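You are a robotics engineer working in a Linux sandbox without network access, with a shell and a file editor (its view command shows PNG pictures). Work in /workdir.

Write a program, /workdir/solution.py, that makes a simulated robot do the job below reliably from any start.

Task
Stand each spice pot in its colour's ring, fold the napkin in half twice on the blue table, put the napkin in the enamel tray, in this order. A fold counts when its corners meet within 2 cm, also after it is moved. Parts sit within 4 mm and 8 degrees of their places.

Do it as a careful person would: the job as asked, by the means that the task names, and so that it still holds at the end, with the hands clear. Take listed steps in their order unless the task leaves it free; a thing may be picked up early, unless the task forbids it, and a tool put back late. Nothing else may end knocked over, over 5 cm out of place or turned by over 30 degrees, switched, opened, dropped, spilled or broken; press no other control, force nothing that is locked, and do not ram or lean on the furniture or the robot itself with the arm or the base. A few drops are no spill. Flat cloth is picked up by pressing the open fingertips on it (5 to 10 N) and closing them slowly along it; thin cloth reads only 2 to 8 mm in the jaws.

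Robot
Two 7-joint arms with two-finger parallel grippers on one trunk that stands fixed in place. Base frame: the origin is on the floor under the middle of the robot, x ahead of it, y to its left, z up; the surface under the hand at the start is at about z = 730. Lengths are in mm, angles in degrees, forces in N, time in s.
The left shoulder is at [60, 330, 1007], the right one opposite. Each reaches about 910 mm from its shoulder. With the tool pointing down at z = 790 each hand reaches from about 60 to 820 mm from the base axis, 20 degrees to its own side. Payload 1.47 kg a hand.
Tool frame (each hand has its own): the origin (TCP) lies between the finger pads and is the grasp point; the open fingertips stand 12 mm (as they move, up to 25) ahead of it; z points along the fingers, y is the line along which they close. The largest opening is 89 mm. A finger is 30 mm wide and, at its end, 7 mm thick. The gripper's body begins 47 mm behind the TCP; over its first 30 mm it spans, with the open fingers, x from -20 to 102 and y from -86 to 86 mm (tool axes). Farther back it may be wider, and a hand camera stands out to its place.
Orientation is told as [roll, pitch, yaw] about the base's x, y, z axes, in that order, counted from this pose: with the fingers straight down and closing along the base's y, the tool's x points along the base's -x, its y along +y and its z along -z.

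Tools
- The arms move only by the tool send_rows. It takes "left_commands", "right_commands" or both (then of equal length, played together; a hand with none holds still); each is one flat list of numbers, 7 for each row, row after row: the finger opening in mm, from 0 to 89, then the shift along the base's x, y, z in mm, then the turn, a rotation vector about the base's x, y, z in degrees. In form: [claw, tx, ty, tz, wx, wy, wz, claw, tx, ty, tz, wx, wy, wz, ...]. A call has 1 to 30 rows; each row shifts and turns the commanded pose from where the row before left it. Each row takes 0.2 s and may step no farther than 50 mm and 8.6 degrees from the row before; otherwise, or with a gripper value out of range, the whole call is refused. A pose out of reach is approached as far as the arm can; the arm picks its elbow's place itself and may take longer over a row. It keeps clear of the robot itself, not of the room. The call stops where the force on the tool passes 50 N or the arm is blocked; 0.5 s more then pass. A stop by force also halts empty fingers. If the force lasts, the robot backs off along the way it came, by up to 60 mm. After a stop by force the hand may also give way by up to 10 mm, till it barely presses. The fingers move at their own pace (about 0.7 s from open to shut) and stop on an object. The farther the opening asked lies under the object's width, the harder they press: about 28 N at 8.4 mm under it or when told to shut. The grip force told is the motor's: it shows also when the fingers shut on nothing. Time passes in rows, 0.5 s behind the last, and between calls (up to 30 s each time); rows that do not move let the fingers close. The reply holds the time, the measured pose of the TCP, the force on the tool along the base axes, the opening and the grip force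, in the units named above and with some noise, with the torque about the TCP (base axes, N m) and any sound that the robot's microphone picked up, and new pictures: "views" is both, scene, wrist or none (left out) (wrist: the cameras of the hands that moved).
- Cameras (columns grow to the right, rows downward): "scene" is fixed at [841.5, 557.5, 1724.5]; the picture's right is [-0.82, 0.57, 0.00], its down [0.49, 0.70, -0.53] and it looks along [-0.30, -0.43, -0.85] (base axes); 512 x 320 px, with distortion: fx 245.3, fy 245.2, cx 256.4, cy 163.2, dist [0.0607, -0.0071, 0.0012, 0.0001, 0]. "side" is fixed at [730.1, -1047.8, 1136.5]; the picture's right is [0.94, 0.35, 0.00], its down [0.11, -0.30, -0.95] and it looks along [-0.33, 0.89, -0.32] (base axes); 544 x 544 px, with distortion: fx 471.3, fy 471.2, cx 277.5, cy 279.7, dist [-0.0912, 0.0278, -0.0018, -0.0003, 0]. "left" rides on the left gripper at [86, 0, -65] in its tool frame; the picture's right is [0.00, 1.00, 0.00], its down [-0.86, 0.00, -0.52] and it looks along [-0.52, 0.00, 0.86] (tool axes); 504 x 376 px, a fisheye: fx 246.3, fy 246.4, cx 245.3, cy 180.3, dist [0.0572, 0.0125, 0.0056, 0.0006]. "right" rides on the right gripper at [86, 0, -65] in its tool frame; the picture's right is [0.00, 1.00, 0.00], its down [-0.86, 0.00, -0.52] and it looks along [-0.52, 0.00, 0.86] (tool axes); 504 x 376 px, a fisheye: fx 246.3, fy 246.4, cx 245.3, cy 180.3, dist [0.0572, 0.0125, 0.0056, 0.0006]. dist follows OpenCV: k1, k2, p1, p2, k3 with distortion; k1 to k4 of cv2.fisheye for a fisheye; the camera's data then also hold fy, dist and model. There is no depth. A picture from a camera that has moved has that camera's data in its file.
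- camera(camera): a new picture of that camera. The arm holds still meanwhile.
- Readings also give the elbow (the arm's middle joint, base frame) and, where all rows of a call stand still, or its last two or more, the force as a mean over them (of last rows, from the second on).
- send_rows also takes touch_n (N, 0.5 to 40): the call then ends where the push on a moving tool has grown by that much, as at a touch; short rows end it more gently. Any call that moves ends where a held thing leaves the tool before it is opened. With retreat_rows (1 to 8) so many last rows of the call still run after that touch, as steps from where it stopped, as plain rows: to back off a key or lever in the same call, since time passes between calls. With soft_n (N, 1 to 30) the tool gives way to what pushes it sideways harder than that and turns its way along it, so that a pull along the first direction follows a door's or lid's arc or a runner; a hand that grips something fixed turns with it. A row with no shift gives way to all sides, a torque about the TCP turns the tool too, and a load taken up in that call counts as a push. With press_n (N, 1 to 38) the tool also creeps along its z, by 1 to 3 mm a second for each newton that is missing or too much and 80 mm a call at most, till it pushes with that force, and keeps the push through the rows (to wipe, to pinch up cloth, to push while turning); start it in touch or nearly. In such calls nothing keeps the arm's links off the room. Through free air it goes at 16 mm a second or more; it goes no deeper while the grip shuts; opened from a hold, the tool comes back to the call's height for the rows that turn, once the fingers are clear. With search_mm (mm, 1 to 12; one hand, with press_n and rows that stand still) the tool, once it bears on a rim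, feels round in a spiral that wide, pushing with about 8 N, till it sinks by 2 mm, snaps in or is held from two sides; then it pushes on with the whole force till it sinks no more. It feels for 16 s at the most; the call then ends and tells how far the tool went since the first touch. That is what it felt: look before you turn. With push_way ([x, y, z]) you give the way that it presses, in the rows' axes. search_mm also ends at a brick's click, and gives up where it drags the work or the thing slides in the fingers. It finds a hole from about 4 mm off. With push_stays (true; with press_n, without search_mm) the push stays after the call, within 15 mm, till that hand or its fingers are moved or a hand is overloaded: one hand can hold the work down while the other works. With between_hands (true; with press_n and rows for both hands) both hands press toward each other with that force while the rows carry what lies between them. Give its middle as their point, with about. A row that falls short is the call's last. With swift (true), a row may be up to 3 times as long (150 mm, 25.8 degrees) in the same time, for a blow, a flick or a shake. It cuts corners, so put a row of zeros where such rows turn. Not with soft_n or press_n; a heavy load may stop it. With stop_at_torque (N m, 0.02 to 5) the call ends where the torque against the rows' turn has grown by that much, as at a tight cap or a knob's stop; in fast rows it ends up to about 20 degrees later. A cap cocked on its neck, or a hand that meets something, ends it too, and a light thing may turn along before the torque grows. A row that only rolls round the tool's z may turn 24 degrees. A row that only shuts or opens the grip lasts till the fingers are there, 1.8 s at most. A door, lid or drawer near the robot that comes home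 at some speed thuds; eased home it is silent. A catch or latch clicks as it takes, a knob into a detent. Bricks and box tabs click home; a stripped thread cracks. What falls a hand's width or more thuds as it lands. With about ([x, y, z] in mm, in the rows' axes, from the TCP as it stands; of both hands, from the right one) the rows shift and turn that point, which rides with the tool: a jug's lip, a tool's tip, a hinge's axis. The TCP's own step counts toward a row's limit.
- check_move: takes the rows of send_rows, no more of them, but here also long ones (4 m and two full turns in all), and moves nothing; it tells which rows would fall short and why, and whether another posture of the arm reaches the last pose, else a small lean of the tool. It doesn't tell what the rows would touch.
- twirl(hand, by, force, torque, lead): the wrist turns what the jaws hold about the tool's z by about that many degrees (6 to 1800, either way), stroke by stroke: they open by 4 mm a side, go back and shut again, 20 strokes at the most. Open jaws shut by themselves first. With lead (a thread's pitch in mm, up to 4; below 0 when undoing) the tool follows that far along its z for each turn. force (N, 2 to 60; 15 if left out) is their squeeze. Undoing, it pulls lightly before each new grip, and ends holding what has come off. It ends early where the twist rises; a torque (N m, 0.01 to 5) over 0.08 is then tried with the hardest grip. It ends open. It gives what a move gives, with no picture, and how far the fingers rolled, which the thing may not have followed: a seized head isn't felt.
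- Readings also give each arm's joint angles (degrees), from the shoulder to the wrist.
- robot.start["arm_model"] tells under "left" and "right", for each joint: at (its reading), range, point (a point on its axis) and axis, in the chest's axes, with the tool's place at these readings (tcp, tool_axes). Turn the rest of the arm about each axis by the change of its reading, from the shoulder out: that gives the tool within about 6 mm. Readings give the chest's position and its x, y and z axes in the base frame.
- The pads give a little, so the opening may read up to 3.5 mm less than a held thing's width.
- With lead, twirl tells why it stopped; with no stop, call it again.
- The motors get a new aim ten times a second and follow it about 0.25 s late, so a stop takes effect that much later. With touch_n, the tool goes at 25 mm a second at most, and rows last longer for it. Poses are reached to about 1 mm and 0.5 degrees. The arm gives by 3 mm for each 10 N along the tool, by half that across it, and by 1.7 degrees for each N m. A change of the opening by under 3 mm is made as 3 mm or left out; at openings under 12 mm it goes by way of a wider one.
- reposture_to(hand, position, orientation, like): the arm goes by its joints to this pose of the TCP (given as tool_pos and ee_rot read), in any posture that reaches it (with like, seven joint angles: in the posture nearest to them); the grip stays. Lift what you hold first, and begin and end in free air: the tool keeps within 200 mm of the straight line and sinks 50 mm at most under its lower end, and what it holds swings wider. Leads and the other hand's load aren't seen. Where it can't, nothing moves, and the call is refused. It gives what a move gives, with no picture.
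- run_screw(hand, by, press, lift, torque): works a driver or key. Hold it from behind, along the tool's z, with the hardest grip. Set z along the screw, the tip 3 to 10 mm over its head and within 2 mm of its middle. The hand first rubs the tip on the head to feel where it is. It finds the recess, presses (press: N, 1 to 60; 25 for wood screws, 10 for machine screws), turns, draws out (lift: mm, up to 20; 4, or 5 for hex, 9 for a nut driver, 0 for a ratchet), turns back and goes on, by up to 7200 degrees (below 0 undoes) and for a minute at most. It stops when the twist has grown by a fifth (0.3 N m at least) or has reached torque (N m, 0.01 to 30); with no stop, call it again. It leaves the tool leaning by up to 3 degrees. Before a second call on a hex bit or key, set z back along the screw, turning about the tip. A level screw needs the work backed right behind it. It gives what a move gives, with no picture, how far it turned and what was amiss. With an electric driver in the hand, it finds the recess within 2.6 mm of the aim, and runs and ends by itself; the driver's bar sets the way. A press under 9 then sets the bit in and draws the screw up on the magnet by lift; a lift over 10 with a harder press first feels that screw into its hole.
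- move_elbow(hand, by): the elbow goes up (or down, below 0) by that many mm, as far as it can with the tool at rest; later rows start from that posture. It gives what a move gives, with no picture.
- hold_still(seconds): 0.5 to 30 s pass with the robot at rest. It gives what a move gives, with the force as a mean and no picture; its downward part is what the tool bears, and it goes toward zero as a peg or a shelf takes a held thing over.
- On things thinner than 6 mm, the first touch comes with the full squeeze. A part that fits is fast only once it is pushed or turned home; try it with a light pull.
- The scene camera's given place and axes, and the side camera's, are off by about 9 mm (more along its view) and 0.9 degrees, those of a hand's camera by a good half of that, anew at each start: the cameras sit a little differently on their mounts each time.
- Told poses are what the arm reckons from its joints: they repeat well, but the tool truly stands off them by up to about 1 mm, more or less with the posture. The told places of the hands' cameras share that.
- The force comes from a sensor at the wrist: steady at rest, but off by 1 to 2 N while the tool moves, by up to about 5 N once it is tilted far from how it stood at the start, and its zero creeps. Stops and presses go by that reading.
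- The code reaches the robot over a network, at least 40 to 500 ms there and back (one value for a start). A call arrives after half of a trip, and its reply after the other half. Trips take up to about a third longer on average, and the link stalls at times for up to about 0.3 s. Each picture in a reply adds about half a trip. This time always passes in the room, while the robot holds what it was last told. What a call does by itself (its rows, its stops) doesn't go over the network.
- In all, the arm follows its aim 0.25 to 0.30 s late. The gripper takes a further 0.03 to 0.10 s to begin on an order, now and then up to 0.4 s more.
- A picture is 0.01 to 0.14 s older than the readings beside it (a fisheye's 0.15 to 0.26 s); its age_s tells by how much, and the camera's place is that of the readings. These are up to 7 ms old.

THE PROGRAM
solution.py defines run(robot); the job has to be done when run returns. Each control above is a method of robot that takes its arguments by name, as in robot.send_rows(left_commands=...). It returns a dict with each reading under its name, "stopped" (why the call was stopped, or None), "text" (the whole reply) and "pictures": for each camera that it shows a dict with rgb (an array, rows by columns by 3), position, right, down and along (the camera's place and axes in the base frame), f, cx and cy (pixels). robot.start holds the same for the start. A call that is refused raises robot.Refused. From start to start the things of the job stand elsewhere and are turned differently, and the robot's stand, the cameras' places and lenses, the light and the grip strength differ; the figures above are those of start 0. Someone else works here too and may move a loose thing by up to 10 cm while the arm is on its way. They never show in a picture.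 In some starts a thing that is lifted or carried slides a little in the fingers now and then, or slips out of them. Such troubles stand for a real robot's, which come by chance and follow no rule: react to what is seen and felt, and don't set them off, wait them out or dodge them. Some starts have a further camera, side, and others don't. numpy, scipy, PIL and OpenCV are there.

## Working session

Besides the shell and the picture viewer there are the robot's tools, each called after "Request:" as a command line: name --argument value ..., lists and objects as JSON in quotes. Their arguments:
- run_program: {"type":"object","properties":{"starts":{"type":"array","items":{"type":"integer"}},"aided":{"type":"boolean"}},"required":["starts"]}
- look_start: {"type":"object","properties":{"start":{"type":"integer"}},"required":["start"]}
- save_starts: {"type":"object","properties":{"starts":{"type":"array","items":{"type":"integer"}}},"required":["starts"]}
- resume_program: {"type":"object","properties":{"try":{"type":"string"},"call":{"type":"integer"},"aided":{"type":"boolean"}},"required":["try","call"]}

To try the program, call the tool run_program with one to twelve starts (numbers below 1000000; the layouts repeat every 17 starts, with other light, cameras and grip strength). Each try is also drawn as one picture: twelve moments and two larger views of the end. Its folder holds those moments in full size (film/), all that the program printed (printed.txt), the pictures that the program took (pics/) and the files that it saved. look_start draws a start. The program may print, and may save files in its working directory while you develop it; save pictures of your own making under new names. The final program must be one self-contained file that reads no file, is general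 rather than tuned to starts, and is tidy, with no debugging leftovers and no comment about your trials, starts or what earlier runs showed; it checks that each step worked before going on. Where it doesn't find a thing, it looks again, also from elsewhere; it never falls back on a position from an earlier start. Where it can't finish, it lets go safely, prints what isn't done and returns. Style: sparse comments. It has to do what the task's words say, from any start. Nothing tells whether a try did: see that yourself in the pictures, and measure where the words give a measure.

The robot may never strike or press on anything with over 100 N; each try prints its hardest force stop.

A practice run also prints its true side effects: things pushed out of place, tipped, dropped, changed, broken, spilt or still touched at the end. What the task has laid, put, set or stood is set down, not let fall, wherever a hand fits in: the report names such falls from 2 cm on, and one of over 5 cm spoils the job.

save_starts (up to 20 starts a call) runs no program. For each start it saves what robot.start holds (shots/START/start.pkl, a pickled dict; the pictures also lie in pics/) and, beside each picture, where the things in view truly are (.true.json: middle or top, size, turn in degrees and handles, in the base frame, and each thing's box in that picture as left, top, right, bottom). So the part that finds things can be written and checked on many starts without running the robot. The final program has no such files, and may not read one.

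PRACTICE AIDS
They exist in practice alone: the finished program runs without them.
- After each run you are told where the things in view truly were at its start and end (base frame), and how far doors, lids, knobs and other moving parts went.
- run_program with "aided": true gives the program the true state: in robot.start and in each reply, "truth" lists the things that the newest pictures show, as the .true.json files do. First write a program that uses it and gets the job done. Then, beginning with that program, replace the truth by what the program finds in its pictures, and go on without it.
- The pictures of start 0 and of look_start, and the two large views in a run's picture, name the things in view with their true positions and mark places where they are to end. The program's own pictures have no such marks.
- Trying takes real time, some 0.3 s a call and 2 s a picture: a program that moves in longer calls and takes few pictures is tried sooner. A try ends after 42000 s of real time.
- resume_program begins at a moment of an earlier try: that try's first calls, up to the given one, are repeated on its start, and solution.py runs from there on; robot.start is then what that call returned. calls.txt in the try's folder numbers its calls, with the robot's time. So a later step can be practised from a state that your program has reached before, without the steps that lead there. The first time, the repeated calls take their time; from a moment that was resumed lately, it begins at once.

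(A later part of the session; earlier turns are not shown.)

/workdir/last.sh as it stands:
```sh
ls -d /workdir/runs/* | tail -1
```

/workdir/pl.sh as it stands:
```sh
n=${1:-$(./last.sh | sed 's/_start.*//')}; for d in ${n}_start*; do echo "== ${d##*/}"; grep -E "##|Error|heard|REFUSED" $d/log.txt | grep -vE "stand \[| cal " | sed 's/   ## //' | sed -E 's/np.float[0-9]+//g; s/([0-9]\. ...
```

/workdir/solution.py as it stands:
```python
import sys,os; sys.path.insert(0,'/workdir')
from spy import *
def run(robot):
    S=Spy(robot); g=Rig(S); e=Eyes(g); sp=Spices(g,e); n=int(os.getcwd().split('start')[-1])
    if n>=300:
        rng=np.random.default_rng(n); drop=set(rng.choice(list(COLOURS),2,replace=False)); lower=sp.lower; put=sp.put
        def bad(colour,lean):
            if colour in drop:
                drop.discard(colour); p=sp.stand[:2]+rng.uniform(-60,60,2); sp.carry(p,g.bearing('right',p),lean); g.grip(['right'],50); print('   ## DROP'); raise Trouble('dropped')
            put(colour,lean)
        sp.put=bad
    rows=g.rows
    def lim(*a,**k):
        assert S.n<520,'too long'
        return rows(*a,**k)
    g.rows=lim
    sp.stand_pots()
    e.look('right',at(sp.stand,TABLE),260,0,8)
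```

```bash
cd /workdir; sed -i 's/| cut -c1/| sed -E "s\/--- [a-z]+ p [0-9.]+ [0-9.]+ b [0-9.]+ [0-9.]+ d -?[0-4]\\.[0-9]+ s [0-9.]+ [0-5]\\.[0-9] \/ok \/g" | cut -c1/' pl.sh; ./pl.sh
```

```text
== 081_start201
--- purple p 0.87 0.59 p 0.76 0.42 b 0.75 1.6 d 3.79 s 1.0 2.2 ok --- blue p 0.8 0.5 b 0.81 1.7  > heard: thud TROUBLE a pot was lost on its way --- blue hint 0.82 [ 481.9 -531.2 745. ] located blue 0.83 [ 481.7 -530.8 745. ] [-0.91, -0.41, -0.0] 2 located blue 0.84 [487.5 -29.8 745. ] [0.73, -0.69, 0.0] 2 ends [((0.74), -43.39, array([486.6, -28.6, 745. ])), ((0.05), 136.60, array([488.5, -31. , 745. ]))] located blue 0.86 [499.2 -41.6 758. ] [0.0, 0.0, 1.0] 2 p 0.83 0.44 b 0.72 1.5 d 0.89 s 1.0 1.9 ok ok ok ok ok 

== 081_start203
ok ok ok ok ok ok ok --- yellow p 0.75 0.46 b 0.87 1.5 d 11.29 wiggled 11.29 s 0.96 2.2 

== 081_start301
ok --- black p 0.73 0.41 b 0.8 1.4 DROP TROUBLE dropped --- black hint 0.85 [533.2 -70.5 745. ] located black 0.75 [531.5 -70.9 745. ] [-0.83, -0.55, 0.0] 2 located black 0.71 [512.6 -13.3 745. ] [0.73, -0.69, 0.0] 2 ends [((0.08), -43.29, array([513.2, -13.4, 745. ])), ((0.36), 136.70, array([513.1, -13.4, 745. ]))] located black 0.89 [501. -1.3 758. ] [0.0, 0.0, 1.0] 2 p 0.87 0.44 b 0.9 0.3 d 1.20 s 0.85 1.9 ok --- green p 0.78 0.44 b 0.86 1.3 DROP TROUBLE dropped --- green hint 0.84 [548.7 -93.8 745. ] located green 0.84 [549.1 -93.5 745. ] [0.96, -0.26, 0.0] 2 located green 0.77 [510.9 -13.9 745. ] [0.74, -0.67, 0.0] 2 ends [((0.70), -42.39, array([511.6, -14.1, 745. ])), ((0.15), 137.60, array([511.3, -14.3, 745. ]))] located green 0.85 [523.4 -24.9 758. ] [0.0, 0.0, 1.0] 2 p 0.76 0.44 b 0.8 1.0 d 1.39 s 0.99 2.2 ok ok ok ok 

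== 081_start302
ok --- black p 1.0 0.38 b 0.55 2.1 d 4.60 wiggled 4.39 s 0.54 8.1 TROUBLE the black pot does not stand in its ring --- black hint 0.51 [ 244.5 -117.7 745. ] located black 0 None None 2 located black 0.53 [ 466.9 -295.9 766.8] [-0.25, 0.87, 0.42] 2 located black 0.87 [ 533.1 -114.1 758. ] [0.0, 0.0, 1.0] 2 p 0.88 0.49 b 0.91 1.4 d 0.89 s 0.67 2.4 ok ok ok --- orange p 0.74 0.46 b 0.63 2.4 DROP TROUBLE dropped --- orange hint 0.84 [ 633.4 -347.7 745. ] located orange 0.75 [ 633.9 -352.1 745. ] [0.85, -0.53, -0.0] 2 located orange 0.72 [ 529. -112.1 745. ] [0.62, -0.79, 0.0] 2 ends [((0.73), -51.79, array([ 528.3, -112.1, 745. ])), ((0.08), 128.20, array([ 530.6, -113.1, 745. ]))] located orange 0.69 [ 539.7 -126.2 758. ] [0.0, 0.0, 1.0] 2 p 0.73 0.45 b 0.72 0.7 d 15.29 wiggled 3.89 s 1.0 1.7 --- white p 0.72 0.38 b 0.33 2.0  > heard: thud DROP TROUBLE dropped --- white hint 0.64 [502.6 188.2 745. ] located white 0.42 [443.9 263.8 745. ] [-0.29, -0.95, 0.0] 2 located white 0 None None 2 TROUBLE the white pot was not found --- white hint 0.65 [623.5 219.9 745. ] located white 0.37 [625.1 281.4 745. ] [0.03, -1.0, 0.0] 2 located white 0 None None 2 TROUBLE the white pot was not found --- yellow p 0.74 0.41 b 0.87 1.4 TROUBLE the yellow pot is not in the fingers --- yellow located yellow 0.82 [ 612.1 -412. 745. ] [-0.47, -0.88, 0.0] 2 ends [((0.12), -117.82, array([ 612.9, -410.9, 745. ])), ((0.99), 62.17, array([ 612.3, -413.8, 745. ]))] located yellow 0.79 [ 619.4 -397.7 758. ] [0.0, 0.0, 1.0] 2 p 0.76 0.43 b 0.86 0.0 d 0.39 s 0.99 1.5 --- white hint 0.64 [623.8 220.8 745. ] located white 0.33 [621.8 320.4 758. ] [0.0, 0.0, 1.0] 2 located white 0 None None 2 TROUBLE the white pot was not found --- white hint 0.55 [ 611.5 -665.6 745. ] located white 0.3 [ 549.5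 -674.8 745. ] [-1.0, -0.0, 0.0] 2 located white 0 None None 2 TROUBLE the white pot was not found --- white hint 0.64 [625.7 221.1 745. ] located white 0.4 [624.1 281.2 745. ] [0.05, -1.0, 0.0] 2 located white 0 None None 2 TROUBLE the white pot was not found 

== 081_start303
ok --- black p 0.82 0.44 b 0.67 0.5  > heard: thud DROP TROUBLE dropped --- black hint 0.78 [ 616.7 -332.3 745. ] located black 0.7 [ 618.2 -331.4 745. ] [0.71, -0.7, 0.0] 2  > heard: thud TROUBLE a pot slipped from the fingers --- black hint 0.84 [415.3 30.8 745. ] located black 0.7 [415.7 32.2 745. ] [0.73, -0.68, 0.0] 2 ends [((0.31), -42.85, array([416.1, 32.1, 745. ])), ((0.17), 137.14, array([415.5, 32.4, 745. ]))] located black 0.87 [428.6 22.1 758. ] [0.0, 0.0, 1.0] 2 p 0.82 0.45 b 0.77 2.0 d 0.39 s 0.68 2.2 --- blue p 0.8 0.48 b 0.72 1.2 DROP TROUBLE dropped --- blue hint 0 None located blue 0.62 [ 475. -300.5 771. ] [0.95, -0.3, 0.0] 2 TROUBLE the fingers did not get round the blue pot --- blue hint 0 None located blue 0.61 [ 474.9 -300.5 771. ] [0.96, -0.29, 0.0] 2 TROUBLE the fingers did not get round the blue pot ok --- red p 0.76 0.47 b 0.69 1.4  > heard: thud TROUBLE a pot was lost on its way --- red hint 0.8 [ 530.3 -448.8 745. ] located red 0.76 [ 530.5 -448.8 745. ] [-0.2, -0.98, 0.0] 2 located red 0.77 [475.6 -41.9 745. ] [0.73, -0.68, 0.0] 2 ends [((0.09), -42.87, array([475.2, -40.9, 745. ])), ((0.79), 137.12, array([477.2, -42.4, 745. ]))] located red 0.76 [462.8 -29.3 758. ] [0.0, 0.0, 1.0] 2 p 0.77 0.43 b 0.62 0.9 d 18.79 wiggled 16.0 s 0.97 8.7 TROUBLE the red pot does not stand in its ring --- red hint 0.39 [749.8 64.6 758. ] located red 0.49 [674.5 117.5 745. ] [0.68, -0.73, 0.0] 2 located red 0.58 [ 441.5 -302.2 787.6] [0.48, -0.31, 0.82] 2 located red 0.83 [490.5 -32.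 745. ] [-0.83, -0.56, 0.0] 2 located red 0.77 [485. -31.1 745. ] [0.73, -0.68, 0.0] 2 ends [((0.09), -43.11, array([484.5, -30.6, 745. ])), ((0.64), 136.88, array([486.3, -31.9, 745. ]))] located red 0.78 [472.6 -19.6 758. ] [0.0, 0.0, 1.0] 2 p 0.77 0.42 b 0.6 1.2 d 1.29 s 1.0 1.4 ok ok --- yellow p 0.77 0.44 b 0.7 0.9 d 45.10 wiggled 45.10 s 0.29 14.9 TROUBLE the yellow pot does not stand in its ring --- yellow hint 0.78 [ 609.6 -525.4 745. ] 

== 081_start304
--- purple p 0.83 0.45 b 0.08 1.5 p 0.87 0.55 p 0.82 0.49 b 0.88 2.6 d 1.39 s 1.0 1.5 --- black p 0.82 0.48 b 0.88 1.1 TROUBLE the black pot is not in the fingers --- black located black 0.77 [ 507.9 -370.9 745. ] [-0.33, -0.94, 0.0] 2 ends [((0.62), -109.32, array([ 509.1, -370.1, 745. ])), ((0.15), 70.67, array([ 507.5, -373. , 745. ]))] located black 0.85 [ 503.7 -385.4 758. ] [0.0, 0.0, 1.0] 2 p 0.84 0.46 b 0.89 2.3 TROUBLE a pot was lost on its way --- black hint 0.76 [ 538.4 -465.2 745. ] located black 0.62 [ 538.1 -464.7 745. ] [-0.98, -0.18, -0.0] 2 located black 0.72 [ 503.9 -168.5 745. ] [0.31, -0.95, 0.0] 2 ends [((0.43), -71.71, array([ 502.3, -168. , 745. ])), ((0.19), 108.28, array([ 502.9, -170.9, 745. ]))] located black 0.85 [ 508.4 -185.6 758. ] [0.0, 0.0, 1.0] 2 p 0.87 0.47 b 0.9 1.1 d 3.39 s 0.71 1.5 ok ok --- red p 0.81 0.44 b 0.87 1.7  > heard: thud DROP TROUBLE dropped --- red hint 0.67 [ 431.4 -304.4 745. ] located red 0.81 [ 437.5 -305. 745. ] [-1.0, -0.06, 0.0] 2 located red 0.75 [ 501.1 -167.8 745. ] [0.34, -0.94, 0.0] 2 ends [((0.12), -70.03, array([ 501. , -168.6, 745. ])), ((0.54), 109.96, array([ 501.2, -169.9, 745. ]))] located red 0.74 [ 494.3 -150.9 758. ] [0.0, 0.0, 1.0] 2 p 0.74 0.43 b 0.84 1.7 d 11.5 wiggled 1.29 s 0.96 1.0 --- orange p 0.89 0.43 b 0.83 0.7 DROP TROUBLE dropped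 --- orange hint 0.51 [ 610.4 -449.9 758. ] located orange 0.54 [ 674.4 -378. 770.8] [0.25, -0.97, 0.0] 2 TROUBLE the fingers did not get round the orange pot --- orange hint 0.49 [ 611.2 -450.6 758. ] located orange 0.52 [ 673.5 -376.7 770.9] [0.29, -0.96, 0.0] 2 TROUBLE the fingers did not get round the orange pot ok --- yellow p 0.76 0.4 b 0.83 1.0 d 24.0 wiggled 24.10 s 0.99 2.0 --- orange hint 0.5 [ 611.2 -450.8 758. ] located orange 0.33 [ 667.6 -363. 745. ] [-0.99, 0.05, 0.0] 2 located orange 0.4 [ 666.7 -360.4 745. ] [0.0, -1.0, 0.0] 2 TROUBLE the orange pot was not found --- orange hint 0.5 [ 605.4 -447.5 758. ] located orange 0.33 [ 678. -393.9 758. ] [0.0, 0.0, 1.0] 2 located orange 0.42 [ 674. -356.3 745. ] [0.32, -0.95, 0.0] 2 TROUBLE the orange pot was not found --- orange hint 0.48 [ 608.9 -449.9 758. ] located orange 0.35 [ 667.6 -360.3 758. ] [0.0, 0.0, 1.0] 2 

== 081_start305
ok ok --- blue p 0.79 0.42 b 0.74 1.8 DROP TROUBLE dropped --- blue  > heard: thud hint 0.52 [ 495.5 -331.7 758. ] located blue 0.55 [ 499.6 -298.2 758. ] [0.0, 0.0, 1.0] 2 TROUBLE the fingers did not get round the blue pot --- blue hint 0.53 [ 496.4 -330.7 758. ] located blue 0.53 [ 499.4 -297.5 758. ] [0.0, 0.0, 1.0] 2 TROUBLE the fingers did not get round the blue pot ok ok --- orange p 0.86 0.49 b 0.71 1.4 DROP TROUBLE dropped --- orange hint 0.69 [ 402.2 -239. 745. ] located orange 0.54 [ 471.2 -229.2 789.2] [-0.34, -0.45, 0.82] 2 located orange 0.79 [394.2 -0.9 745. ] [-0.7, -0.71, 0.0] 2 located orange 0.76 [390.3 2.5 745. ] [0.71, -0.7, 0.0] 2 ends [((1.21), -44.64, array([390.2, 4.5, 745. ])), ((0.04), 135.35, array([393.2, 1.1, 745. ]))] located orange 0.72 [402.5 -9.8 758. ] [0.0, 0.0, 1.0] 2 p 0.75 0.45 b 0.59 2.4 d 0.70 s 0.96 0.8 ok ok --- blue hint 0.52 [ 495.7 -332.8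 758. ] located blue 0 None None 2 located blue 0 None None 2 TROUBLE the blue pot was not found --- blue hint 0.53 [ 495.5 -332.3 758. ] located blue 0.53 [ 499.3 -297.8 758. ] [0.0, 0.0, 1.0] 2 TROUBLE the fingers did not get round the blue pot --- blue hint 0.52 [ 496.2 -332.2 758. ] located blue 0.54 [ 499.4 -298.5 758. ] [0.0, 0.0, 1.0] 2 TROUBLE the fingers did not get round the blue pot 

== 081_start306
--- purple p 0.8 0.45 b 0.88 0.9 DROP TROUBLE dropped --- purple hint 0 None located purple 0.63 [ 464.9 -190. 771. ] [0.5, -0.86, 0.0] 2 TROUBLE the purple pot is not in the fingers --- purple hint 0 None located purple 0.7 [ 509. -154.1 771. ] [0.65, -0.76, 0.0] 2 located purple 0.81 [392.4 69. 745. ] [0.74, -0.67, 0.0] 2 ends [((0.05), -42.28, array([391.9, 71.6, 745. ])), ((0.67), 137.71, array([392.4, 68.2, 745. ]))] located purple 0.83 [379.2 80.9 758. ] [0.0, 0.0, 1.0] 2 p 0.76 0.43 b 0.74 1.8 d 1.0 s 0.98 3.3 ok ok ok ok --- orange p 0.74 0.45 b 0.69 0.6  > heard: thud DROP TROUBLE dropped --- orange hint 0.8 [548.1 -87.4 758. ] located orange 0.81 [543.5 -94.5 745. ] [-0.75, -0.67, 0.0] 2 located orange 0.76 [ 465.4 -438.1 745. ] [-0.28, -0.96, 0.0] 2 ends [((0.05), -106.29, array([ 468.4, -436.9, 745. ])), ((0.73), 73.70, array([ 465.2, -439.4, 745. ]))] located orange 0.75 [ 470.9 -421.9 758. ] [0.0, 0.0, 1.0] 2 p 0.75 0.44 b 0.78 0.2 d 0.29 s 0.84 2.1 ok ok 
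```

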